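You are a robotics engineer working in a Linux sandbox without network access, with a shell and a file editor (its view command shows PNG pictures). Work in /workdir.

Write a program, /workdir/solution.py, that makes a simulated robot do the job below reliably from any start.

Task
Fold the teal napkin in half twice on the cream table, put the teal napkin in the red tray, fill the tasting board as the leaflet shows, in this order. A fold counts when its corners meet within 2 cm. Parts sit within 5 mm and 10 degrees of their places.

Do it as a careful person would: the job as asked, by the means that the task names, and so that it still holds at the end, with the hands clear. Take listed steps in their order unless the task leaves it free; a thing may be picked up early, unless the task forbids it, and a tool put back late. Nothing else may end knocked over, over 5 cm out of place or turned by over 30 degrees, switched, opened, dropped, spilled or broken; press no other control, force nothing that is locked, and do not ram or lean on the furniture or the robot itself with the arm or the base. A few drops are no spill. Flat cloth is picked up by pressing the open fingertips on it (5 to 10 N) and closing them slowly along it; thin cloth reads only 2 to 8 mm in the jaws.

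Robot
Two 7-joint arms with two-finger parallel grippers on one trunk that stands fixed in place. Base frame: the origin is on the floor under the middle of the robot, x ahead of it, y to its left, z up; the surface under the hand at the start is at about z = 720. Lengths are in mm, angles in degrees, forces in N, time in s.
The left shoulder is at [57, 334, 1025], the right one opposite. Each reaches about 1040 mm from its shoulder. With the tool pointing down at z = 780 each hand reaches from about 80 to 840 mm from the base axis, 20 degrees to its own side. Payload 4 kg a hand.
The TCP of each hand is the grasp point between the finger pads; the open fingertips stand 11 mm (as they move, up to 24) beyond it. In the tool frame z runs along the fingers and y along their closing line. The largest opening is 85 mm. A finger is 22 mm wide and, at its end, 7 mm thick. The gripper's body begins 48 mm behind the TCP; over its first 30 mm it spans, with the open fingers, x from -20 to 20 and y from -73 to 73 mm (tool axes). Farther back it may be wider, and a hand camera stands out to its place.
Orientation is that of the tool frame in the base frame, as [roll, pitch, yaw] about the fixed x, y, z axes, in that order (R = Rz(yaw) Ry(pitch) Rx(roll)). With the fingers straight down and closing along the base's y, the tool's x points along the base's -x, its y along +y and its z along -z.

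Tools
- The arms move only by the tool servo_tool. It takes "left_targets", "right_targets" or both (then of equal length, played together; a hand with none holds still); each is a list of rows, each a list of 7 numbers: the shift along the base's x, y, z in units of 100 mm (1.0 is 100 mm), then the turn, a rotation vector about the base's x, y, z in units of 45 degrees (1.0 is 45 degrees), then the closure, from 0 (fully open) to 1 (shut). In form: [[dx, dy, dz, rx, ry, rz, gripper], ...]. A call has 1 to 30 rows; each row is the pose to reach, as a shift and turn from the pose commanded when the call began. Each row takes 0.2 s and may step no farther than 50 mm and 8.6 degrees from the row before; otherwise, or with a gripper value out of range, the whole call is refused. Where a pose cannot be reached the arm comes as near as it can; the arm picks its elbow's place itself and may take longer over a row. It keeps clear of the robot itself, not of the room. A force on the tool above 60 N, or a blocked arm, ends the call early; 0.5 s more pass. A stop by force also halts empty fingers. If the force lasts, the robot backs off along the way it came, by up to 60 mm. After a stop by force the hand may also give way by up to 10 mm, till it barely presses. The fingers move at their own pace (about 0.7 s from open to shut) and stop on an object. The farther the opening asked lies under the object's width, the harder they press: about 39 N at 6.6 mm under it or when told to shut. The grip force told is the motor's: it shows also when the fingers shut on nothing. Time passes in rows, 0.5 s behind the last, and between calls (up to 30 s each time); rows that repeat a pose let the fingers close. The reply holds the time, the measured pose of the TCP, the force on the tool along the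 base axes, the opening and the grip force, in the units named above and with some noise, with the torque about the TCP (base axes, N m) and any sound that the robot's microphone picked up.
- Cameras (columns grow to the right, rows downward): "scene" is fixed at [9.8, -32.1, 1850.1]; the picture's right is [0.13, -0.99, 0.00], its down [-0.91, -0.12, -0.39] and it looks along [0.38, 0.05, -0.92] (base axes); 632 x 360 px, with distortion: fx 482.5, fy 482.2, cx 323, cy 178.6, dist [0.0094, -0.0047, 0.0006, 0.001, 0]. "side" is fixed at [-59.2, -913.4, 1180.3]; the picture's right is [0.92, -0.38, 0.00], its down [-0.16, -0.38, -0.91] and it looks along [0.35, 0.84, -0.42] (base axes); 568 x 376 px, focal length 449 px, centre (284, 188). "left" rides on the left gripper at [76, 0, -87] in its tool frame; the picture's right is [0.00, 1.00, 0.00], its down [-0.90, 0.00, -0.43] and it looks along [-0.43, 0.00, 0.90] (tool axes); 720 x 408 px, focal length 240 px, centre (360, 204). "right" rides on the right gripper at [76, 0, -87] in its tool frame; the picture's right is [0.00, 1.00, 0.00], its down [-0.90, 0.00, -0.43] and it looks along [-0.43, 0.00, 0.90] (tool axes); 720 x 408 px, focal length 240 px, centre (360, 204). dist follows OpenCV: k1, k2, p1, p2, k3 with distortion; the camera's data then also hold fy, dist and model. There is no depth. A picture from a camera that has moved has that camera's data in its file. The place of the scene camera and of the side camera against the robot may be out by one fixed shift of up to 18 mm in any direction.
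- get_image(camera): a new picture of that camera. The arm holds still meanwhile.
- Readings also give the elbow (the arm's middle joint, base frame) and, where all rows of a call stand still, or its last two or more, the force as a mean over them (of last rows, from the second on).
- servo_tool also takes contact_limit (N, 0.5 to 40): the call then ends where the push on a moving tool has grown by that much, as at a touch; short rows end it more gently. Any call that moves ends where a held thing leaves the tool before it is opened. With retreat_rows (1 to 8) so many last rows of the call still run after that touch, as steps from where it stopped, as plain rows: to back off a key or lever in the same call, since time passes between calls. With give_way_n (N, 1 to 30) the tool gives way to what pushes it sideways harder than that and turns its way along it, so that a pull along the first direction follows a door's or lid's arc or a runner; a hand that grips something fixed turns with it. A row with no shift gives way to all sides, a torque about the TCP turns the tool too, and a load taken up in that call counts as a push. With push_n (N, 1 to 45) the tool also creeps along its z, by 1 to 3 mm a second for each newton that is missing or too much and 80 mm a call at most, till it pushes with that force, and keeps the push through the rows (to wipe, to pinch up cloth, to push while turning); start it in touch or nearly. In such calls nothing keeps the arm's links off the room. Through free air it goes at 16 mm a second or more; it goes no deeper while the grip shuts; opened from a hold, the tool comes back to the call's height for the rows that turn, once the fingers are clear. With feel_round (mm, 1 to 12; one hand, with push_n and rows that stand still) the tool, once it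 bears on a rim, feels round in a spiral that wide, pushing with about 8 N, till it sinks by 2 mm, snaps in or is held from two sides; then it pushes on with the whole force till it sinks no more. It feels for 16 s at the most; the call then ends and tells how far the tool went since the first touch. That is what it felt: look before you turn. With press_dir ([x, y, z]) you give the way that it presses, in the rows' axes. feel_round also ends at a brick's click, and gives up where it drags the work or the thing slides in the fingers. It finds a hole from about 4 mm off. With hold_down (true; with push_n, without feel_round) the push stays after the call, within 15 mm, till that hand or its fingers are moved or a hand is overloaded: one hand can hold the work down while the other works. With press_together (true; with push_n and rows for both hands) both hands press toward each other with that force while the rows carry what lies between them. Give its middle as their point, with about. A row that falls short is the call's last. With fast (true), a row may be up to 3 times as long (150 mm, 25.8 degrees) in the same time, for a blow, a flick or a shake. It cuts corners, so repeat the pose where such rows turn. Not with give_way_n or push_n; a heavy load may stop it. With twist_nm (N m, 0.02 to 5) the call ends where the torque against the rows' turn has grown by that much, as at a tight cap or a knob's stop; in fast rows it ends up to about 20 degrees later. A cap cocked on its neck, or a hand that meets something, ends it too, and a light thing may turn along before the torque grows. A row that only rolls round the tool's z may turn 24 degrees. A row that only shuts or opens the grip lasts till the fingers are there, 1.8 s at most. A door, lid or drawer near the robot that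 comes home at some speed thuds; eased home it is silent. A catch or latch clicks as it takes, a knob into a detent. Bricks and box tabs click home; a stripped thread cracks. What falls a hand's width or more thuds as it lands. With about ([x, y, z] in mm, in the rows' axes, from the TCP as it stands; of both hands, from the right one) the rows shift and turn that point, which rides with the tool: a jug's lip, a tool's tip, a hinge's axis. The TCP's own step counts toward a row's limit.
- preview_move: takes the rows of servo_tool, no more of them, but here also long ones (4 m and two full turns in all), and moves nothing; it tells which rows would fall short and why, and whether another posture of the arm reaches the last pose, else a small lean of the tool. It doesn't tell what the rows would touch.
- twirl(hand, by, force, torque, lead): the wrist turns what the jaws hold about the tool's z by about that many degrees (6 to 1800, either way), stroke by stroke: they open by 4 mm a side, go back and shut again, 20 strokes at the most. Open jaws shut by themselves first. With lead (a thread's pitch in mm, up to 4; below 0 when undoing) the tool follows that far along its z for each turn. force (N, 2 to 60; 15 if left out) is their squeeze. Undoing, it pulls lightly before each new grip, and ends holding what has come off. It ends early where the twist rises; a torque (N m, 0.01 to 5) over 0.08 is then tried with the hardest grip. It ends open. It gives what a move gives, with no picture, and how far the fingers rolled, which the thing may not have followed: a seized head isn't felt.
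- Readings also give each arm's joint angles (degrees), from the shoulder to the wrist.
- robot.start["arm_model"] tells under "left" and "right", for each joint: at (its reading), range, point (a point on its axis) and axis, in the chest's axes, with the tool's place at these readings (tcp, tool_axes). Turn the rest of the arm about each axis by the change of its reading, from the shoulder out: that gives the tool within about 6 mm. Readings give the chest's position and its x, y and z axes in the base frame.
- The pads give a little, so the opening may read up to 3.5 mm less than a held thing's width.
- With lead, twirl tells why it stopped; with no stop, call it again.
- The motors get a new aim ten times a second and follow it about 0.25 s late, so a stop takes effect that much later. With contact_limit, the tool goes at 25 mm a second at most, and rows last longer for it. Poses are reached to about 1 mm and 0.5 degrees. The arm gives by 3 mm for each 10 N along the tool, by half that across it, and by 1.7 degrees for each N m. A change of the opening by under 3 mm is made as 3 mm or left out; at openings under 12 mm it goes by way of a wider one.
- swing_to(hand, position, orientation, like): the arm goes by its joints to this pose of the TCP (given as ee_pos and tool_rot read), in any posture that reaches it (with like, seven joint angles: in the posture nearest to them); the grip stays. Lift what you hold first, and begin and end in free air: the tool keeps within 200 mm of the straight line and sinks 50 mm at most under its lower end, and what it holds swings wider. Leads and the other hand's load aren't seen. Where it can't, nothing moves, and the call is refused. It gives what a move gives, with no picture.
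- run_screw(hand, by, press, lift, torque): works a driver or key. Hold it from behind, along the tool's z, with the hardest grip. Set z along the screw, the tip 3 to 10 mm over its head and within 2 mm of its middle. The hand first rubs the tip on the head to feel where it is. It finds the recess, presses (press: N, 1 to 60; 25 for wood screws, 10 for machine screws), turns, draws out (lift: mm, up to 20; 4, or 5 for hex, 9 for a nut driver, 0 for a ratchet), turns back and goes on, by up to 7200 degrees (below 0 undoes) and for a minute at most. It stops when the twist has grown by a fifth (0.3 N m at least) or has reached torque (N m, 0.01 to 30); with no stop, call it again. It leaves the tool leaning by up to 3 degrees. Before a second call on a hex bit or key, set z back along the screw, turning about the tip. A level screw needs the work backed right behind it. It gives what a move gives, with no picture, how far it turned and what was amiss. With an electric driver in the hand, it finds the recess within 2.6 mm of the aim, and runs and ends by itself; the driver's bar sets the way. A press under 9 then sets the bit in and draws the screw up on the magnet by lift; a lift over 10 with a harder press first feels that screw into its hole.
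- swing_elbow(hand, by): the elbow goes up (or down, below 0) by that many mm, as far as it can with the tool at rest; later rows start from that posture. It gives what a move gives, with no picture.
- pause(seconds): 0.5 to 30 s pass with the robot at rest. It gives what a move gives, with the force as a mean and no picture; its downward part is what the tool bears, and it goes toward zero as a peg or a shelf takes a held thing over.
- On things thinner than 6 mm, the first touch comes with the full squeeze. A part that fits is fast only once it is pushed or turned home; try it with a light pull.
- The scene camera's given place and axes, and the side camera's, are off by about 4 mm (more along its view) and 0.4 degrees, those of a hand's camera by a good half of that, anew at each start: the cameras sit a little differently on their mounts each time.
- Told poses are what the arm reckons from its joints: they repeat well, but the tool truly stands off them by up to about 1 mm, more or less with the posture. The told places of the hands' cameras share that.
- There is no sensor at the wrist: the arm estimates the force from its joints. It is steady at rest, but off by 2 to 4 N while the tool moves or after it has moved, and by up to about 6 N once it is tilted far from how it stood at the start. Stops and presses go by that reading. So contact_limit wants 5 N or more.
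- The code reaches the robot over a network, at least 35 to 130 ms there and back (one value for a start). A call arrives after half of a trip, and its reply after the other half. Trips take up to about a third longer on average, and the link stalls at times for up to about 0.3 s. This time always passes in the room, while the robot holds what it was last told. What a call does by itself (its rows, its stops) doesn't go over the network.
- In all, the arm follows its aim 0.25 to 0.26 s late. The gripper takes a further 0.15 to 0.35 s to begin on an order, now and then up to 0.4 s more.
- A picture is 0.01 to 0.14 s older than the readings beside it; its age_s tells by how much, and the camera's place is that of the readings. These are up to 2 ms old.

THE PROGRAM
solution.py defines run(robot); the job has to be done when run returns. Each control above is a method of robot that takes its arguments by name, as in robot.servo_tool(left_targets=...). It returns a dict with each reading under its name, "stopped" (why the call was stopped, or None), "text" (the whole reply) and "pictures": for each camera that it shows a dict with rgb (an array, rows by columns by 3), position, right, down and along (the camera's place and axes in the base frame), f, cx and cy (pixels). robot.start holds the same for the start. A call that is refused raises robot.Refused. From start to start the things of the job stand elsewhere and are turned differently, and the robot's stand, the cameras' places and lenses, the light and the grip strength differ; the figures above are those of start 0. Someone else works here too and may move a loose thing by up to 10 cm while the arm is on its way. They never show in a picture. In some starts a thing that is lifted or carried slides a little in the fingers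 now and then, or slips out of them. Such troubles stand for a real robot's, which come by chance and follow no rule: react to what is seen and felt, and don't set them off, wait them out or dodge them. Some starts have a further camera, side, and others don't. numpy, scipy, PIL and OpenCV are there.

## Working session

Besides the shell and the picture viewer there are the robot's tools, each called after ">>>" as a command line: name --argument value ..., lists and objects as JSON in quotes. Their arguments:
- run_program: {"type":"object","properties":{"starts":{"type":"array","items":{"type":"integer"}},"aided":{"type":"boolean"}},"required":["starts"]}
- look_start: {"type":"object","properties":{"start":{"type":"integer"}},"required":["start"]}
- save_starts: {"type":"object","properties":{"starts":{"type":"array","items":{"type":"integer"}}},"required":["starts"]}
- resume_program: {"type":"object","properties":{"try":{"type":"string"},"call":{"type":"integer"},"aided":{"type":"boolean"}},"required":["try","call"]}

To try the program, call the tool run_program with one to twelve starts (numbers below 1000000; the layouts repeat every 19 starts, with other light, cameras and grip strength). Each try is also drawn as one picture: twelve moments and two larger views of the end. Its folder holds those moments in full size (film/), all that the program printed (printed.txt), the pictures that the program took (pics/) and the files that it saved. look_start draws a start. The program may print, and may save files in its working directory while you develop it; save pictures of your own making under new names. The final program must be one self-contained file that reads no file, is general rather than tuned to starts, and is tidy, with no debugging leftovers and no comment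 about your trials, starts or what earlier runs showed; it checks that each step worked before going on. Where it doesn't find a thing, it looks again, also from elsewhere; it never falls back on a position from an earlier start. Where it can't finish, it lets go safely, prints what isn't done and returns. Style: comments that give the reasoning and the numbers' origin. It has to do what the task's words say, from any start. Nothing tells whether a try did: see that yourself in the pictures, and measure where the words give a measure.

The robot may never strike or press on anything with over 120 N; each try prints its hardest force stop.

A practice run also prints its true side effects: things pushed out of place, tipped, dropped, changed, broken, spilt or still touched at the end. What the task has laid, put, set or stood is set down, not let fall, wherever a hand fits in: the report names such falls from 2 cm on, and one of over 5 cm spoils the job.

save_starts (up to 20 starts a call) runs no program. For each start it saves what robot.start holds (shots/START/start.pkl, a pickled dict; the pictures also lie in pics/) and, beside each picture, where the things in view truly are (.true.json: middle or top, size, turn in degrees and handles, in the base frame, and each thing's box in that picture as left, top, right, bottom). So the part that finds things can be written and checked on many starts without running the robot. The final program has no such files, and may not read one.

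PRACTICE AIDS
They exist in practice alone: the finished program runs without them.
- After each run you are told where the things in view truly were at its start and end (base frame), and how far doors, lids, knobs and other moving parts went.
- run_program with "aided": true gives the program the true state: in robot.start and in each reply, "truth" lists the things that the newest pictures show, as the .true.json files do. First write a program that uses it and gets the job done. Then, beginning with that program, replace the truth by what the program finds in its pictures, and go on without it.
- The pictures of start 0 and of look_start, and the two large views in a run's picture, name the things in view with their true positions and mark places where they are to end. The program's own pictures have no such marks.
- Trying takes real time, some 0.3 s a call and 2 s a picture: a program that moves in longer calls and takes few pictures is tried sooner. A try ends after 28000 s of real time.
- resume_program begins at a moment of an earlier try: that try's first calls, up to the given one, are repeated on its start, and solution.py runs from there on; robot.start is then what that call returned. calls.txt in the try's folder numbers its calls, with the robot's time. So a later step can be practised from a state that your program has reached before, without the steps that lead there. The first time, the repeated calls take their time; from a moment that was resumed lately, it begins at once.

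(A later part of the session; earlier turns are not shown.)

```bash
cd /workdir && cat src/f_napkin.py
```

```text
class Napkin(Cloth):
    """Spreads the napkin, folds it twice and lays it in the tray."""

    def __init__(self, job, centre):
        super().__init__(job, centre)
        self.spine = None   # once it is folded twice: the direction from its middle to the last fold
        self.spot = None    # the square of free table on which it is to lie flat
        self.tail = None    # where a corner lies that is known to be a true one
        self.tried = []     # places in the heap that were no good to start from

    def choose_spot(self):
        """Chooses the square nearest to the robot's middle that leaves room for the hands beside the board and rack.

        The tray and the tasters can be moved out of its way; it gives way to the tasters where that costs little.
        """
        x, rim = max(self.room.near_edge + SIDE / 2 + 20, 450.0), np.linspace(-1, 1, 15) * SIDE / 2

        def leftmost(without, room):
            for y in np.arange(-20.0, -400, -5):
                hem = np.stack([x + rim, np.full(len(rim), y + SIDE / 2)], 1)
                if all(self.room.gap(hem - [0, inside], without).min() > room for inside in (0, 70, 140)):
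                    break
            return y

        y, generous = leftmost(FLAVOURS + ("tray",), 55), leftmost(("tray",), 55)
        self.spot = Box((x, generous if generous > max(y - 70, -190) else y), 0, (SIDE, SIDE), 0)
        dbg.log('spot', self.spot.centre)  #D

    def work_area(self):
        """The spot and the strip between it and the table's near edge."""
        strip = self.spot.centre[0] - SIDE / 2 - self.room.near_edge
        return Box(self.spot.centre - [strip / 2, 0], 0, (SIDE + strip, SIDE), 0)

    # ---- spreading

    def look_left(self, over, height=340.0):
        return Outline(self.job.view("left", over, height, 180), self.room)

    def fan_out(self):
        """Trails the napkin from the right hand, so that the corner farthest from it lies free at the tail."""
        spot, length = self.spot, np.sqrt(2) * SIDE - 15 - self.grip["right"][0]
        tail = np.array([445.0, spot.centre[1] + 50])   # no farther out, or the left hand could not reach it
        end = self.held_at("right", at(tail - [0, length + 10], TABLE + 55), 90)
        self.trail({"right": end}, -spot.axes[1], self.over_table(length, length, 55))
        outline = self.look_left(tail - [0, 80])
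        dbg.cloth('fan', outline, self.tips("right"))  #D
        return outline

    def take_hem(self, tail):
        """Pinches a hem of the tail's corner; gives the span of cloth between the hands, and that hem's skew to it."""
        # The far hem is the better one: the larger flap then comes to lie on top.
        k = max((0, 1), key=lambda k: min(tail.lengths[k], 100) + 15 * np.sign(tail.legs[k][0] - tail.legs[1 - k][0]))
        inward = perp(tail.legs[k]) * np.sign(perp(tail.legs[k]) @ tail.inward)
        along = np.clip(tail.lengths[k] - 25, 50, 110)
        pose = self.pinch_pose("left", tail.p + along * tail.legs[k] + HEM_DEPTH * inward, bearing(inward))
        self.job.travel("left", pose.shifted(60 * UP))
        self.pinch_at("left", pose, bearing(inward))
        # What the fingers cover and gather does not count.
        inset = self.grip["right"][0] / np.sqrt(2)
        span = np.hypot(SIDE - along - PINCH_OPENING / 2 - inset, SIDE - HEM_DEPTH - 11 - inset) - 8
        dbg.log('  hem', k, np.round(tail.lengths), 'span', round(span))  #D
        return span, 30 * np.sign(perp(self.tips("right")[:2] - pose.p[:2]) @ inward)

    def tent(self, tail):
        """Trails the napkin from the right hand's corner and from the tail; it falls into two flaps, each with a corner.

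        Held by a hem of the tail, the flaps are unequal, and the larger one's corner stands out as a single layer.
        But a sharp tail is folded along its diagonal, with its two hems on each other, and is held by its tip.
        """
        if 65 < tail.angle < 115 and max(tail.lengths) > 75:
            (span, skew), flap = self.take_hem(tail), 0.78 * SIDE
        else:
            self.take_corner("left", tail, HEAP_CORNER)
            span = min(norm(self.tips("left") - self.tips("right")) + 12, np.sqrt(2) * SIDE - self.grip["left"][0] - self.grip["right"][0])
            skew, flap = 0, 0.73 * SIDE
            dbg.log('  tip span', round(span))  #D
        left = np.array([self.room.near_edge + 330, self.spot.centre[1] + 115 + 25 * (not skew)])
        right = left - [0, span]
        self.trail({"left": self.held_at("left", at(left, self.floor(left) + 12), -90 + skew),
                    "right": self.held_at("right", at(right, self.floor(right) + 12), 90 + 7 * bool(skew))},
                   heading(0), self.over_edge(flap, left[0], 18))
        self.let_go({"left": 15 * heading(0)})
        outline = self.look_left(left - [110, 0.4 * span])
        dbg.cloth('tent', outline, self.tips("right"))  #D
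        return outline

    def open_out(self, corner):
        """Starts from one corner, lays a neighbour of it open, and trails the napkin flat by two corners."""
        self.take_corner("right", corner, HEAP_CORNER)
        outline, held = self.fan_out(), self.tips("right")
        tail = max(outline.corners, key=lambda c: norm(c.p - held[:2]), default=None)
        if tail is None:
            raise Setback("the napkin did not trail out")
        if norm(at(tail.p, TABLE) - held) < 1.1 * SIDE:
            self.tail = tail.p   # what the hand holds is no corner, but what hung lowest is one
            raise Setback("the first grip was not on a corner")
        outline, held = self.tent(tail), self.tips("right")
        tail = max(outline.corners, key=lambda c: norm(c.p - held[:2]), default=tail)
        found = [c for c in outline.corners if 0.78 * SIDE < norm(at(c.p, TABLE) - held) < 1.05 * SIDE
                 and abs(c.angle - 88) < 22 and c.misses(held) < 22 and min(c.lengths) > 20]
        if not found:
            self.tail = tail.p
            raise Setback("no second corner shows")
        corner = min(found, key=lambda c: abs(c.angle - 90) + c.misses(held) - 0.3 * min(*c.lengths, 50))
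        sign = np.sign(perp(corner.p - held[:2]) @ corner.inward)
        # A tail that lies clean belongs to a large flap underneath, whose face is not the one that the hand holds.
        if self.hem_faults(tail, corner) < 25 and min(tail.lengths) > 45:
            self.let_go({"right": 20 * heading(-90)})
            self.lay_flat(tail, corner, sign)
        else:
            self.take_corner("left", corner, dbg.var('apex', FREE_CORNER), 90 - bearing(corner.p - held[:2]), single=True)
            self.lay_flat(None, None, sign)

    def lay_flat(self, left, right, sign):
        """Takes the two ends of a hem and trails the napkin onto the spot: away from the robot if sign is 1."""
        ends = {}
        if left:
            turn = wrap(90 - bearing(left.p - right.p))
            self.job.travel("left", self.job.camera_over("left", left.p + [0, 60], 300, 180))
            self.take_corner("right", right, turn=turn)
            self.take_corner("left", left, turn=turn)
        dbg.log('  flat', bool(left), sign)  #D
        for hand, side in zip(HANDS, (1, -1)):
            # Each ridge shortens the hem between the hands by about a sixth of the opening that gathered it.
            (depth, opening), outward = self.grip[hand], np.array([sign, side])
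            end = self.spot.place(outward * (SIDE / 2 - depth / np.sqrt(2) - np.array([0, opening / 6])))
            ends[hand] = self.held_at(hand, at(end, TABLE + 10), bearing(-outward))
        length = SIDE - 22
        course = self.over_edge(length, end[0], 10) if sign > 0 else self.over_table(length, length, 10)
        self.trail(ends, sign * self.spot.axes[0], course)
        dbg.truth('trailed', 'scene')  #D
        for hand, pose in ends.items():
            self.iron(hand, pose.shifted(-8 * UP))

    @staticmethod
    def hem_faults(a, b):
        """How far, in degrees and millimetres, two corners are from being the ends of one open hem."""
        length = norm(a.p - b.p)
        return abs(a.angle - 90) + abs(b.angle - 90) + a.misses(b.p) + b.misses(a.p) + max(abs(length - SIDE + 5) - 10, 0)

    def neighbours(self, outline):
        """The two corners that are most surely the ends of one hem, as `lay_flat` takes them; or None."""
        pairs = []
        for a in outline.corners:
            for b in outline.corners:
                way = a.p - b.p
                if way[1] > -60 and self.hem_faults(a, b) < 60:
                    short = sum(max(60 - length, 0) for length in a.lengths + b.lengths)
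                    sign = np.sign(perp(way) @ (outline.centre - a.p))
                    cost = self.hem_faults(a, b) + 0.3 * short + 0.2 * abs(wrap(bearing(way) - 90)) - 15 * sign
                    pairs.append((cost, a, b, sign))
        return min(pairs, key=lambda pair: pair[0])[1:] if pairs and outline.area > 0.55 * SIDE ** 2 else None

    def first_corner(self, outline):
        """A true corner is sharp, has straight legs and stands far out of the heap."""
        usual = 75 if outline.area < 0.3 * SIDE ** 2 else 88   # in a heap the corners are arched and look sharper

        def merit(c):
            again = any(norm(c.p - place) < 25 for place in self.tried)
            return min(*c.lengths, 40) + norm(c.p - outline.centre) - abs(c.angle - usual) + 0.4 * c.p[1] - 200 * again

        corner = max(outline.corners, key=merit, default=None)
        if corner is None:
            corner = Corner(outline.points[np.argmax(outline.points[:, 1])], (heading(-45), heading(-135)), (0, 0))
        self.tried.append(corner.p)
        return corner

    def spread(self):
        """Works until the napkin lies flat; gives its corners."""
        for attempt in range(8):
            outline = self.look()
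            if outline.square(0):
                return outline.square(0)
            dbg.limit()  #D
            pair = self.neighbours(outline)
            tail, self.tail = self.tail is not None and outline.corner_near(self.tail, 25), None
            try:
                if pair:
                    self.lay_flat(*pair)
                else:
                    self.open_out(tail or self.first_corner(outline))
            except Setback as why:
                dbg.log('SETBACK', why)  #D
                self.put_down(self.spot.centre)
        raise GiveUp("the napkin would not lie flat")

    def square_up(self, corners):
        """Irons creased corners and stretches the shorter diagonal; gives the corners as they lie then.

        Wrinkles along one diagonal shorten the other, and no folds can bring the corners of a rhombus together.
        """
        hands = ("right", "right", "left", "left")
        for hand, corner in zip(hands, corners):
            if corner.angle < 80:
                pose = self.pinch_pose(hand, corner.p + 30 * corner.inward, bearing(corner.inward))
                self.job.travel(hand, pose.but(opening=0.0).shifted(35 * UP))
                self.iron(hand, pose)
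        shorter, longer = sorted([[("right", corners[0].p), ("left", corners[2].p)], [("left", corners[3].p), ("right", corners[1].p)]],
                                 key=lambda pair: norm(pair[0][1] - pair[1][1]))
        (holder, near), (puller, far) = shorter
        way, short = unit(far - near), norm(longer[0][1] - longer[1][1]) - norm(far - near)
        if short > 9:
            for hand, place in ((holder, near + 45 * way), (puller, far - 45 * way)):
                pose = self.pinch_pose(hand, place, bearing(way), 30.0)
                self.job.travel(hand, pose.shifted(30 * UP))
                now = self.touch(hand, pose)
                if hand == holder:
                    self.arms.play({hand: [now] * 2}, push_n=PINCH_FORCE, press_dir=[0, 0, -1], hold_down=True)
            pull = at((short + 12) * way, 0)
            self.press({puller: [now.shifted(pull * part) for part in (0, 0.25, 0.5, 0.75, 1, 1, 1)]})
            dbg.truth('pulled', 'scene')  #D
            self.press({puller: [now.shifted(pull * part) for part in (0.8, 0.6, 0.5)]})
            self.arms.move({hand: self.arms.pose(hand).shifted(40 * UP) for hand in HANDS}, step=20)
        elif min(c.angle for c in corners) >= 80:
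            return corners
        return self.look().square(0)

    # ---- folding

    def fold(self, grips, layers, stretch, end):
        """Lifts the fold's line so that both halves hang alike, and draws them over the table's near edge up to x = end.

        Stretched between the hands, the halves cannot hang askew; drawn over the edge, neither lags behind the other.
        """
        arms, edge = self.arms, self.room.near_edge
        self.pinch_layers(grips, layers)
        dbg.truth('pinched', 'right')  #D
        taken, left, right = {hand: arms.pose(hand) for hand in HANDS}, self.tips("left"), self.tips("right")
        middle, half, turn = (left + right) / 2, (norm(left - right) + stretch) / 2, 90 - bearing(left - right)
        length = (SIDE - grips["left"].opening) / 2 + 4

        def station(x, height, pitch=30, part=1.0):
            """Both hands' poses. Their fingers point back, as far as reach allows, the way that the cloth will trail."""
            for pitch in sorted(range(0, 46, 3), key=lambda other: abs(other - pitch)):
                poses = {}
                for hand, side in zip(HANDS, (1, -1)):
                    pose = taken[hand].turned(turn * part)
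                    pose.lean = pose.lean * [1 - part, 1] - pitch * heading(0)
                    tips = at([x, middle[1]] + side * half * heading(90 - turn * (1 - part)), middle[2] + height)
                    poses[hand] = pose.but(p=tips - TIP * pose.axes[:, 2])
                if all(arms.reaches(hand, pose) for hand, pose in poses.items()):
                    break
            return poses

        def through(stations, **options):
            self.carry({hand: [poses[hand] for poses in stations] for hand in HANDS}, **options)

        # The hems go down in the gap between the table and the robot's stand, which may be only 50 mm wide.
        dip = max(edge - 50, STAND[0] + 22)
        through([station(middle[0], 20, 0, 0), station(middle[0], 60, 0, 0)], step=20)
        dbg.log('  lifted', dbg.ws())  #D
        through([station(middle[0], length + 45, 0, 0), station(edge + 70, length + 45), station(dip, length + 45)], step=20, rest=3)
        dbg.truth('hang', 'right'); dbg.log('  ', dbg.ws())  #D
        through([station(dip, 20)], step=20, rest=2)
        dbg.truth('dipped', 'right')  #D
        through([station(edge + 30, 20), station(edge + 110, 18), station(edge + 190, 14), station(end, 14)], step=14)
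        dbg.truth('dragged', 'right')  #D
        now = {hand: arms.pose(hand).but(opening=20.0) for hand in HANDS}
        arms.move(now, rest=2)
        arms.move({hand: [pose.shifted([15, 0, 40]), pose.shifted([18, 0, 80]), pose.shifted([-10, 90 * side, 140]).but(lean=(0, 0))]
                   for (hand, pose), side in zip(now.items(), (1, -1))}, step=16)
        self.centre = np.array([end - SIDE / 4, middle[1]])

    def first_fold(self, corners):
        right, left = (corners[0].p + corners[1].p) / 2, (corners[2].p + corners[3].p) / 2
        across, grips = unit(left - right), {}
        for hand, hem, side in (("right", right, -1), ("left", left, 1)):
            grips[hand] = self.pinch_pose(hand, hem - side * HEM_DEPTH * across, bearing(across), 50.0)
            self.job.travel(hand, grips[hand].shifted(50 * UP))
        self.fold(grips, 1, 8, self.spot.centre[0] + SIDE / 4)

    def oblong(self, height=400.0, yaw=-90.0):
        """The rectangle round the folded napkin, its first axis the longer."""
        outline = self.look(height, yaw, TABLE + 4)
        box = outline.rectangle()
        if box.size[0] < box.size[1]:
            box = Box(box.centre, box.yaw + 90, box.size[::-1], 0)
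        return box, outline

    def crease(self, start, end):
        """Dabs a fold's loop flat between two places, so that it can no longer roll."""
        yaw, count = self.arms.allowed_yaw("right", (start + end) / 2, bearing(end - start) + 90, 180), round(norm(end - start) / 100)
        poses = [Pose(at(start + (end - start) * (i + 0.5) / count, TABLE + tip_reach(45) + 1), yaw, opening=45.0) for i in range(count)]
        self.job.travel("right", poses[0].shifted(30 * UP))
        for pose in poses:
            self.job.go({"right": [pose.shifted(30 * UP), pose.shifted(8 * UP), pose, pose, pose, pose.shifted(30 * UP)]})

    def slide(self, box, centre, turn):
        """Presses the wide-open fingertips on the folded napkin, which then slides and turns with them as a whole."""
        yaw = self.arms.allowed_yaw("right", box.centre, box.yaw + 90, 180, -140 - turn / 2)
        pose = Pose(at(box.centre, TABLE + tip_reach(FULL_OPEN) + 3), yaw)
        self.job.travel("right", pose.shifted(16 * UP))
        now = self.touch("right", pose)
        self.arms.move({"right": now.but(p=at(centre, now.p[2]), yaw=now.yaw + turn)}, step=20, push_n=5, press_dir=[0, 0, -1])
        self.job.go({"right": self.arms.pose("right").shifted(60 * UP)})
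        self.centre = centre

    def second_fold(self):
        box, outline = self.oblong(yaw=-180)
        loop = box.centre + (box.size[1] / 2 - 9) * box.axes[1] * np.sign(box.axes[1][0])
        self.crease(loop - box.axes[0] * SIDE / 2, loop + box.axes[0] * SIDE / 2)
        dbg.truth('creased', 'scene')  #D
        # The hands can only work side by side, so the long way must lie along x; the first fold's loop goes to the left.
        self.slide(box, self.spot.centre, wrap(-box.yaw, 180) % 180)
        box, outline = self.oblong()
        box.yaw = wrap(box.yaw, 180)
        near, far = (getattr(outline.corner_near(p, 35), "p", p) for p in box.corners()[:2])
        way, grips = unit(far - near), {}
        across = perp(way)
        for hand, side in (("right", -1), ("left", 1)):
            # The hands are 11 cm apart: their cameras face outwards and they lean apart by 13 degrees.
            # It takes 66 mm between the fingers for the lower layer to rise into the ridge too.
            place = outline.edge_towards((near + far) / 2 + SIDE / 4 * across, side * across) - side * 22 * across
            pose = Pose(at(place, TABLE + 2.5), bearing(way) + side * 270, -13 * side * across, 66.0)
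            grips[hand] = pose.but(p=pose.p - tip_reach(pose.opening) * pose.axes[:, 2])
            self.job.travel(hand, grips[hand].shifted(at(100 * side * across, 150)))
            self.job.go({hand: grips[hand].shifted(40 * UP)})
        self.fold(grips, 2, 6.5, max(self.room.near_edge + 191, 480))
        self.spine = heading(0)
        box, outline = self.folded()
        loop = box.place([box.size[0] / 2 - 9, 0])
        self.crease(loop - box.axes[1] * SIDE / 4, loop + box.axes[1] * SIDE / 4)

    def fold_twice(self):
        def action():
            corners = self.square_up(self.spread())
            dbg.log('FLAT', self.arms.reply['clock'], dbg.now())  #D
            if corners is None:
                raise Setback("the napkin does not lie square")
            self.first_fold(corners)
            self.second_fold()
            self.folded()

        try:
            self.job.retry(action, lambda: self.put_down(self.spot.centre))
        finally:
            self.put_down(self.spot.centre)

    # ---- tray

    def folded(self, height=330.0):
        """The rectangle round the twice folded napkin, its first axis towards the last fold."""
        outline = self.look(height, z=TABLE + 6)
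        box = outline.rectangle()
        turns = round(wrap(bearing(self.spine) - box.yaw) / 90)
        box = Box(box.centre, box.yaw + 90 * turns, box.size[::-1] if turns % 2 else box.size, 0)
        self.spine = box.axes[0]
        return box, outline

    def into_tray(self, tray):
        """Draws the napkin over the tray's rim by its last fold. It never hangs, so its layers stay on each other."""
        box, outline = self.folded()

        def trouble(way):
            stage = tray.centre - 220 * way
            tight = max(self.room.table.distance(stage) + 110, 0) + max(125 - self.room.gap(stage, ["tray"]), 0)
            tight += norm(self.arms.overreach("right", Pose(at(stage, TABLE + 15), 0)))
            return norm(stage - box.centre) + 10 * tight + 0.3 * abs(wrap(bearing(way) - box.yaw))

        way = min((heading(tray.yaw + 90 * k) for k in range(4)), key=trouble)
        stage = tray.centre - 220 * way
        for _ in range(3):
            turn = wrap(bearing(way) - box.yaw)
            if abs(turn) < 12 and abs((stage - box.centre) @ perp(way)) < 25 and -15 < (stage - box.centre) @ way < 80:
                break
            self.slide(box, stage, turn)
            self.spine = way
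            box, outline = self.folded()
            dbg.truth('staged'); dbg.log('  turn', round(turn), 'left', round(wrap(bearing(way) - box.yaw)), (stage - box.centre).round())  #D
        place = outline.edge_towards(box.centre, self.spine) - 24 * self.spine
        pose = self.pinch_pose("right", place, box.yaw)
        self.job.travel("right", pose.shifted(60 * UP))
        self.pinch_at("right", pose, box.yaw + 180)
        dbg.truth('spine', 'right')  #D
        # The fingertips pass 25 mm over the rim, and go on as they sink to the tray's floor, to keep the cloth taut.
        end, yaw = tray.centre + (box.size[0] / 2 - 20) * way, pose.yaw + wrap(bearing(way) - box.yaw)
        course = [at(place + 8 * self.spine, TABLE + 45), at(end - 110 * way, TABLE + 45), at(end - 20 * way, TABLE + 40), at(end, TABLE + 16)]
        poses = [self.job.fingertips_at("right", point, yaw, 0.0, level=True) for point in course]
        self.carry({"right": poses}, step=14)
        dbg.truth('drawn', 'right')  #D
        self.iron("right", poses[-1].shifted(-10 * UP), PINCH_OPENING + 4)
        self.centre, self.spine = tray.centre, way
        box, outline = self.folded()
        if np.abs(tray.local(outline.points)).max() > 108:
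            raise GiveUp("the napkin lies on the tray's rim")
```

```bash
cd /workdir && cat src/e_cloth.py src/d_outline.py
```

```text
class Cloth:
    """Looks at the napkin, pinches it, and trails it over the table."""

    def __init__(self, job, centre):
        self.job, self.arms, self.room = job, job.arms, job.room
        self.centre = centre   # where the napkin was last seen or laid
        self.body = {}         # for each grip: the bearing in which the cloth leaves it, less the hand's yaw
        self.grip = {}         # for each grip on a corner: its depth and opening

    def outline(self, hand, z=TABLE + 1):
        return Outline(self.arms.picture(hand), self.room, z)

    def look(self, height=480.0, yaw=-90.0, z=TABLE + 1):
        """The whole outline, from the right hand's camera."""
        self.job.park("left")
        for attempt in range(4):
            outline = Outline(self.job.view("right", self.centre, height + 50 * attempt, yaw), self.room, z)
            if outline.area:
                moved, self.centre = norm(outline.centre - self.centre), outline.centre
                if outline.whole and (moved < 60 or attempt):
                    break
        if not outline.area:
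            raise GiveUp("the napkin is not to be seen")
        dbg.cloth('look', outline)  #D
        return outline

    def pinch_pose(self, hand, xy, ridge, opening=PINCH_OPENING, turn=0.0):
        """The hand's pose for a ridge at xy along the bearing `ridge`, with room to turn by `turn` afterwards.

        It leans, about the closing line, only where it could not reach or would come too near to something.
        """
        options = []
        for half in (0, 180):
            yaw = self.arms.allowed_yaw(hand, xy, ridge + half)
            strain = max(abs(yaw + t - self.arms.middle_yaw(hand, xy)) for t in (0, turn))
            for lean in range(-36, 37, 3):
                pose = Pose(at(xy, TABLE + 11 * np.sin(np.radians(abs(lean)))), yaw, lean * heading(yaw), opening)
                pose.p -= tip_reach(opening) * pose.axes[:, 2]
                if self.arms.reaches(hand, pose) and self.job.gap(hand, pose) > 2:
                    cost = max(strain - 120, 0) + 3 * max(12 - self.job.gap(hand, pose), 0) + abs(lean)
                    options.append((cost + 0.03 * abs(yaw - self.arms.yaw[hand]), pose))
        if not options:
            raise Setback("no hand can get at the napkin there")
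        return min(options, key=lambda option: option[0])[1]

    def touch(self, hand, pose):
        """Sets the fingertips down on the cloth; gives the pose in which they bear on it."""
        self.job.go({hand: pose.shifted(9 * UP)}, step=30)
        self.arms.move({hand: pose.shifted(-8 * UP)}, step=4, contact_limit=5)
        return self.arms.pose(hand)

    def press(self, rows):
        self.arms.play(rows, push_n=PINCH_FORCE, press_dir=[0, 0, -1])

    def tighten(self, hands, layers):
        """Jaws that have stopped on a wad stay weak; it unrolls when they ease off and shut again."""
        arms = self.arms
        for ease in (6, 10, 14):
            loose = [hand for hand in hands if arms.width(hand) > 2 * LAYER * layers + 1.2 or arms.squeeze(hand) < 12]
            if loose:
                dbg.log('    wad', dbg.ws())  #D
                self.press({hand: [arms.pose(hand).but(opening=o) for o in (arms.width(hand) + ease, 0)] for hand in loose})
                dbg.log('    again', dbg.ws())  #D

    def pinch(self, hand, pose, body):
        """Presses the open fingertips on the cloth and shuts them slowly along it; tells whether they hold a ridge."""
        now = self.touch(hand, pose)
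        self.press({hand: [now.but(opening=pose.opening * part) for part in (1, 0.85, 0.7, 0.5, 0.3, 0.15, 0, 0)]})
        self.tighten([hand], 2)
        self.job.go({hand: self.arms.pose(hand).shifted(6 * UP)}, step=3)
        self.body[hand] = body - pose.yaw
        dbg.log('  pinch', hand, now.p, round(now.yaw), now.lean.round(), 'op', pose.opening, 'w', self.arms.width(hand), self.arms.squeeze(hand))  #D
        if self.arms.width(hand) > 1.05:   # two layers read 1.5 to 2 mm; less is only a fringe
            return True
        self.job.go({hand: [self.arms.pose(hand).but(opening=pose.opening), pose.shifted(40 * UP)]}, step=15)
        return False

    def pinch_at(self, hand, pose, body):
        """Pinches at a place on a hem, a little deeper in and wider each time that it fails."""
        for attempt in range(3):
            if self.pinch(hand, pose.shifted(at(3 * attempt * heading(body), 0)).but(opening=pose.opening + 5 * attempt), body):
                return
        raise Setback("the fingers shut on no cloth")

    def pinch_layers(self, grips, layers):
        """Pinches flat layers with one hand or with both at once, which raises one straight ridge between them."""
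        arms, todo = self.arms, dict(grips)
        for attempt in range(3):
            self.job.go({hand: [pose.shifted(9 * UP), pose.shifted(3 * UP)] for hand, pose in todo.items()}, step=30)
            self.press({hand: [arms.pose(hand).but(opening=pose.opening * min(part, 1)) for part in np.linspace(4 / 3, 0, 13)]
                        for hand, pose in todo.items()})
            dbg.log('  pinched', dbg.ws())  #D
            self.tighten(todo, layers)
            todo = {hand: pose.but(opening=min(pose.opening + 7, FULL_OPEN)) for hand, pose in todo.items()
                    if arms.width(hand) < 2 * LAYER * min(layers, 2) - 0.55}
            if not todo:
                return
            self.press({hand: [arms.pose(hand).but(opening=o) for o in np.linspace(12, pose.opening - 9, 5)] for hand, pose in todo.items()})
            self.job.go({hand: arms.pose(hand).shifted(14 * UP) for hand in todo})
        raise Setback("the fingers do not get all layers of the napkin")

    def take_corner(self, hand, corner, grip=FREE_CORNER, turn=0.0, single=False):
        """Finds a corner again from close by and pinches a ridge along its bisector, which leaves no crease in a hem.

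        With `single` it wants the upper layer alone: the less room between the fingers, the fewer layers rise.
        """
        depth, opening = grip
        for attempt in range(3):
            pose = self.pinch_pose(hand, corner.p + depth * corner.inward, bearing(corner.inward), opening, turn)
            self.job.travel(hand, pose.shifted(100 * UP))
            corner = self.outline(hand).corner_near(corner.p, 30)
            if corner is None:
                raise Setback("the napkin's corner is no longer where it was")
            body, self.grip[hand] = bearing(corner.inward), (depth, opening)
            pose = self.pinch_pose(hand, corner.p + depth * corner.inward, body, opening, turn)
            if not self.pinch(hand, pose, body):
                depth, opening = depth + 12, opening + 10
            elif single and attempt < 2 and self.arms.width(hand) > 2 * LAYER + 1.1:
                self.iron(hand, pose, opening + 4)
                depth, opening = max(depth - 8, 16), opening - 8
            else:
                return
        raise Setback("the fingers shut on no cloth")

    def iron(self, hand, pose, opening=PINCH_OPENING + 14):
        """A pinch in reverse: opening under pressure, the fingertips draw a ridge or a crease flat."""
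        now = self.touch(hand, pose.but(opening=0.0))
        self.press({hand: [now.but(opening=opening * part) for part in (0, 0.2, 0.4, 0.6, 0.8, 1, 1, 1)]})
        now = self.arms.pose(hand)
        self.job.go({hand: [now.shifted(10 * UP), now.shifted(50 * UP)]}, step=14)

    def holds(self, hand):
        """Empty jaws shut to nothing."""
        return self.arms.opening[hand] < 1 and self.arms.width(hand) > 0.45

    def tips(self, hand):
        pose = self.arms.pose(hand)
        return pose.p + TIP * pose.axes[:, 2]

    def carry(self, ways, **options):
        stopped = self.arms.move(ways, **options)
        if stopped or not all(self.holds(hand) for hand in ways):
            raise Setback(stopped or "the napkin slipped from the fingers")

    def held_at(self, hand, point, body):
        """The pose with the fingertips at `point` and the cloth leaving them along the bearing `body`."""
        middle = self.arms.middle_yaw(hand, point)
        yaw = np.clip(self.arms.allowed_yaw(hand, point, body - self.body[hand]), middle - 155, middle + 155)
        return self.job.fingertips_at(hand, point, yaw, 0.0)

    def over_table(self, longest, shortest, low):
        """A course for `trail` that lays cloth of a length between the two given down on the table.

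        The lower end first brushes the table over a shallow ramp, which turns it backwards; then the hands sink a
        little less than they advance, which keeps the cloth taut.
        """
        run = 15 + 1.1 * (shortest - 46 - low)
        return [(run + 2 * (longest - shortest + 48), longest + 8), (run, shortest - 40), (15, low + 6), (0, low)]

    def over_edge(self, length, x, low):
        """A course for `trail` that dips the cloth beyond the table's near edge and draws it over that edge up to x.

        The table is too slippery to turn back a tip that touches down pointing forwards, but the edge always does.
        """
        edge = self.room.near_edge
        dip = x - max(edge - 40, (edge + STAND[0]) / 2)
        return [(dip, length + STAND[1] - TABLE + 20), (dip, length - 75), (x - edge - 45, 85), (15, low + 12), (0, low)]

    def trail(self, ends, way, course):
        """Lifts the napkin until it hangs free, then lays it down behind hands that go along `way`.

        `ends` holds each hand's last pose; `course` lists how far back from there, and how high, the fingertips are.
        """
        arms, hands = self.arms, list(ends)
        last = {hand: pose.p + TIP * pose.axes[:, 2] for hand, pose in ends.items()}

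        def pose(hand, point, like):
            return self.job.in_reach(hand, like.but(p=point - TIP * like.axes[:, 2]))

        def on_course(hand, back, height):
            return pose(hand, at(last[hand][:2] - back * way, max(TABLE + height, last[hand][2])), ends[hand].but(lean=upright[hand]))

        # Up over the cloth's own middle, so that it sweeps nothing; then across, two hands swinging round each other.
        upright = {hand: end.lean * (abs(unit(end.lean) @ way) < 0.5) for hand, end in ends.items()}
        now = {hand: self.tips(hand) for hand in hands}
        first = {hand: last[hand][:2] - course[0][0] * way for hand in hands}
        here, there = (np.mean([points[hand][:2] for hand in hands], axis=0) for points in (now, first))
        over, top = (here + self.centre) / 2, TABLE + course[0][1] + 20
        ways = {}
        for hand in hands:
            start, arm, final = arms.pose(hand), now[hand][:2] - here, first[hand] - there
            ways[hand] = [start.shifted(25 * UP), pose(hand, at(over + arm, max(top, now[hand][2] + 25)), start)]
            for t in (1 / 3, 2 / 3, 1):
                side = heading(bearing(arm) + t * wrap(bearing(final) - bearing(arm))) * (norm(arm) + t * (norm(final) - norm(arm)))
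                like = start.towards(ends[hand].but(lean=upright[hand]), t)
                ways[hand].append(pose(hand, at(over + t * (there - over) + side, top), like))
        self.carry({hand: poses[:1] for hand, poses in ways.items()}, step=10)
        self.carry({hand: poses[1:] for hand, poses in ways.items()}, step=30, rest=4)
        dbg.truth('hang', 'scene')  #D
        # Reach may ask for another lean halfway along a leg than at its ends.
        points = [np.array(a) + t * (np.array(b) - a) for a, b in zip(course, course[1:]) for t in (0, 0.5)]
        self.carry({hand: [on_course(hand, *point) for point in points] + [ends[hand]] for hand in hands}, step=22)
        self.centre = np.mean([point[:2] for point in last.values()], axis=0) - way * course[0][1] / 2

    def let_go(self, wipes):
        """Opens the fingers and wipes each pair away by its vector, which lays the ridge over instead of hooking it."""
        now = {hand: self.arms.pose(hand).but(opening=40.0) for hand in wipes}
        self.arms.move(now, rest=2)
        self.arms.move({hand: [pose.shifted(at(wipes[hand], 0)), pose.shifted(at(1.2 * wipes[hand], 70))]
                        for hand, pose in now.items()}, step=14)

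    def floor(self, xy):
        """The lowest height at which opening fingertips stay clear of what stands at xy."""
        return max([TABLE + 6] + [TABLE + box.height + 8 for box in self.room.solids() if box.distance(np.array(xy[:2])) < 40])

    def put_down(self, over):
        """Lets go of whatever the hands still hold; if it hangs, they first lay it down by the place `over`."""
        holding = [hand for hand in HANDS if self.holds(hand)]
        for hand in set(HANDS) - set(holding):
            if self.arms.opening[hand] < 30:
                self.let_go({hand: np.zeros(2)})
            self.job.park(hand)
        if holding:
            now = {hand: self.tips(hand) for hand in holding}
            if max(point[2] for point in now.values()) > TABLE + 70:
                shift, ways = over - np.mean(list(now.values()), axis=0)[:2], {}
                for hand, point in now.items():
                    end, yaw = point[:2] + shift, self.arms.pose(hand).yaw
                    ways[hand] = [self.job.fingertips_at(hand, p, yaw, 0.0)
                                  for p in (point + 30 * UP, at(end, point[2] + 30), at(end, self.floor(end) + 25))]
                self.arms.move(ways, step=25)
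                self.centre = over
            self.let_go({hand: np.zeros(2) for hand in holding})


# ------------------------------------------------------------------ napkin

SIDE = 310.0          # the napkin's edge
STAND = (150.0, 740.0)   # x and z of the front edge of the robot's own stand
PINCH_FORCE = 8.0     # within the 5 to 10 N that pick cloth up
PINCH_OPENING = 46.0  # flat cloth needs this much room between the fingers to buckle into a ridge
HEM_DEPTH = 15.0      # pinch this far in from a hem: half a finger's width and 4 mm
FREE_CORNER = (33.0, PINCH_OPENING)   # depth along the bisector and opening at which both fingertips stand on cloth
HEAP_CORNER = (18.0, 34.0)            # the same for a corner of the heap, where other layers begin close behind it
LAYER = 0.7           # what each thickness of cloth adds to the reading of the shut jaws


class Corner:
    """A convex corner of an outline, with the direction and straight length of each of its two legs."""

    def __init__(self, p, legs, lengths):
        self.p, self.legs, self.lengths = p, legs, lengths
        self.inward = unit(legs[0] + legs[1])
        self.angle = float(np.degrees(np.arccos(np.clip(legs[0] @ legs[1], -1, 1))))

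    def misses(self, xy):
        """By how many degrees the better leg misses a place."""
        way = unit(xy[:2] - self.p)
        return float(np.degrees(np.arccos(np.clip(max(leg @ way for leg in self.legs), -1, 1))))


class Outline:
    """The napkin as seen from above in one picture, taken as lying at height z."""

    def __init__(self, view, room, z=TABLE + 1):
        self.corners, self.points, self.area, self.whole = [], np.zeros((0, 2)), 0.0, False
        seen = view.clear > 0
        if "rack" in room.things:   # the spoons are teal too, and so are their pictures on the leaflet
            seen &= ~view.covered_by(room.things["rack"]) & ~view.covered_by(room.things["leaflet"], slanted=True)
        # Traced at three times the picture's size, the edge is good to a fraction of a pixel.
        teal = np.where(seen, view.teal - 0.15 * (view.logs[..., 1] < np.log(55)), 0)   # black is noisy
        large = cv2.resize(teal.astype(np.float32), None, fx=3, fy=3, interpolation=cv2.INTER_LINEAR)
        mask = cv2.morphologyEx((large > 0.24).astype(np.uint8), cv2.MORPH_OPEN, np.ones((5, 5)))
        mask = cv2.morphologyEx(mask, cv2.MORPH_CLOSE, np.ones((5, 5)))
        contour = max(cv2.findContours(mask, cv2.RETR_EXTERNAL, cv2.CHAIN_APPROX_NONE)[0], key=cv2.contourArea, default=None)
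        if contour is None or cv2.contourArea(contour) < 9 * 250:
            return
        pixels = (contour[:, 0] - 1) / 3
        places = ndimage.gaussian_filter1d(view.on_plane(pixels, z), 1.5, axis=0, mode="wrap")
        # At a spacing of 1 mm an index is a length.
        run = np.concatenate([[0], np.cumsum(np.linalg.norm(np.diff(places, axis=0), axis=1))])
        along = np.arange(0, min(run[-1], 4000))
        self.points = np.stack([np.interp(along, run, places[:, k]) for k in (0, 1)], 1)
        inside = ndimage.binary_erosion(seen, iterations=3)[tuple(np.round(pixels[:, ::-1]).astype(int).T)]
        self.real = np.interp(along, run, inside) > 0.99   # False where the view ends rather than the napkin
        moments = cv2.moments(self.points.astype(np.float32))
        self.area, self.whole = moments["m00"], bool(self.real.all())
        self.centre = np.array([moments["m10"], moments["m01"]]) / self.area
        self._find_corners()

    def _find_corners(self, leg=20):
        points, count = self.points, len(self.points)
        back, ahead = np.roll(points, leg, 0) - points, np.roll(points, -leg, 0) - points
        winding = np.sign(np.sum(points[:, 0] * np.roll(points[:, 1], -1) - points[:, 1] * np.roll(points[:, 0], -1)))
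        cross = winding * (ahead[:, 0] * back[:, 1] - ahead[:, 1] * back[:, 0])
        angle = np.degrees(np.arctan2(cross, np.sum(ahead * back, 1))) % 360
        lowest = ndimage.minimum_filter1d(angle + 1e-6 * np.arange(count), leg + 1, mode="wrap")
        for i in np.flatnonzero((angle < 140) & (angle + 1e-6 * np.arange(count) <= lowest)):
            if not self.real[np.arange(i - leg, i + leg) % count].all():
                continue
            lines, lengths = [], []
            for way in (1, -1):
                run = points[(i + way * np.arange(min(330, count // 2))) % count]
                length = 20
                while length + 5 < len(run) and self.line(run[4:length + 5])[2] < 1.8 + length / 70:
                    length += 5
                lines.append(self.line(run[4:min(length, 45)]))
                lengths.append(norm(run[min(length, len(run) - 1)] - run[0]))
            (p, u, _), (q, v, _) = lines
            crossing = p + u * ((q - p) @ perp(v)) / (u @ perp(v)) if abs(u @ perp(v)) > 0.2 else points[i]
            self.corners.append(Corner(crossing if norm(crossing - points[i]) < 8 else points[i], (u, v), lengths))

    @staticmethod
    def line(run):
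        """Middle, direction and largest deviation of the line through a run of points."""
        middle = run.mean(0)
        way = np.linalg.svd(run - middle, full_matrices=False)[2][0]
        way = way * np.sign(way @ (run[-1] - run[0]))
        return middle, way, float(np.abs((run - middle) @ perp(way)).max())

    def corner_near(self, xy, within):
        near = [c for c in self.corners if norm(c.p - xy) < within]
        return min(near, key=lambda c: norm(c.p - xy) + 0.2 * abs(c.angle - 90), default=None)

    def rectangle(self):
        """The smallest rectangle round the outline."""
        centre, size, yaw = cv2.minAreaRect(self.points.astype(np.float32))
        return Box(centre, yaw, size, 0)

    def square(self, yaw):
        """If the napkin lies flat, its corners: near right, far right, far left, near left as seen along `yaw`."""
        box = self.rectangle()
        box = Box(box.centre, yaw + wrap(box.yaw - yaw, 90), (SIDE, SIDE), 0)
        corners = [self.corner_near(p, 32) for p in box.corners()]
        if None in corners or not self.whole or self.area < 0.87 * SIDE ** 2:
            return None
        sides = [norm(a.p - b.p) for a, b in zip(corners, corners[1:] + corners[:1])]
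        return corners if min(sides) > SIDE - 22 and max(c.angle for c in corners) < 108 else None

    def edge_towards(self, inside, way):
        """Where the ray from a place inside the outline leaves it."""
        offsets = self.points - inside
        on_ray = offsets[(np.abs(offsets @ perp(way)) < 6) & (offsets @ way > 0)]
        return inside + way * np.median(on_ray @ way)
```

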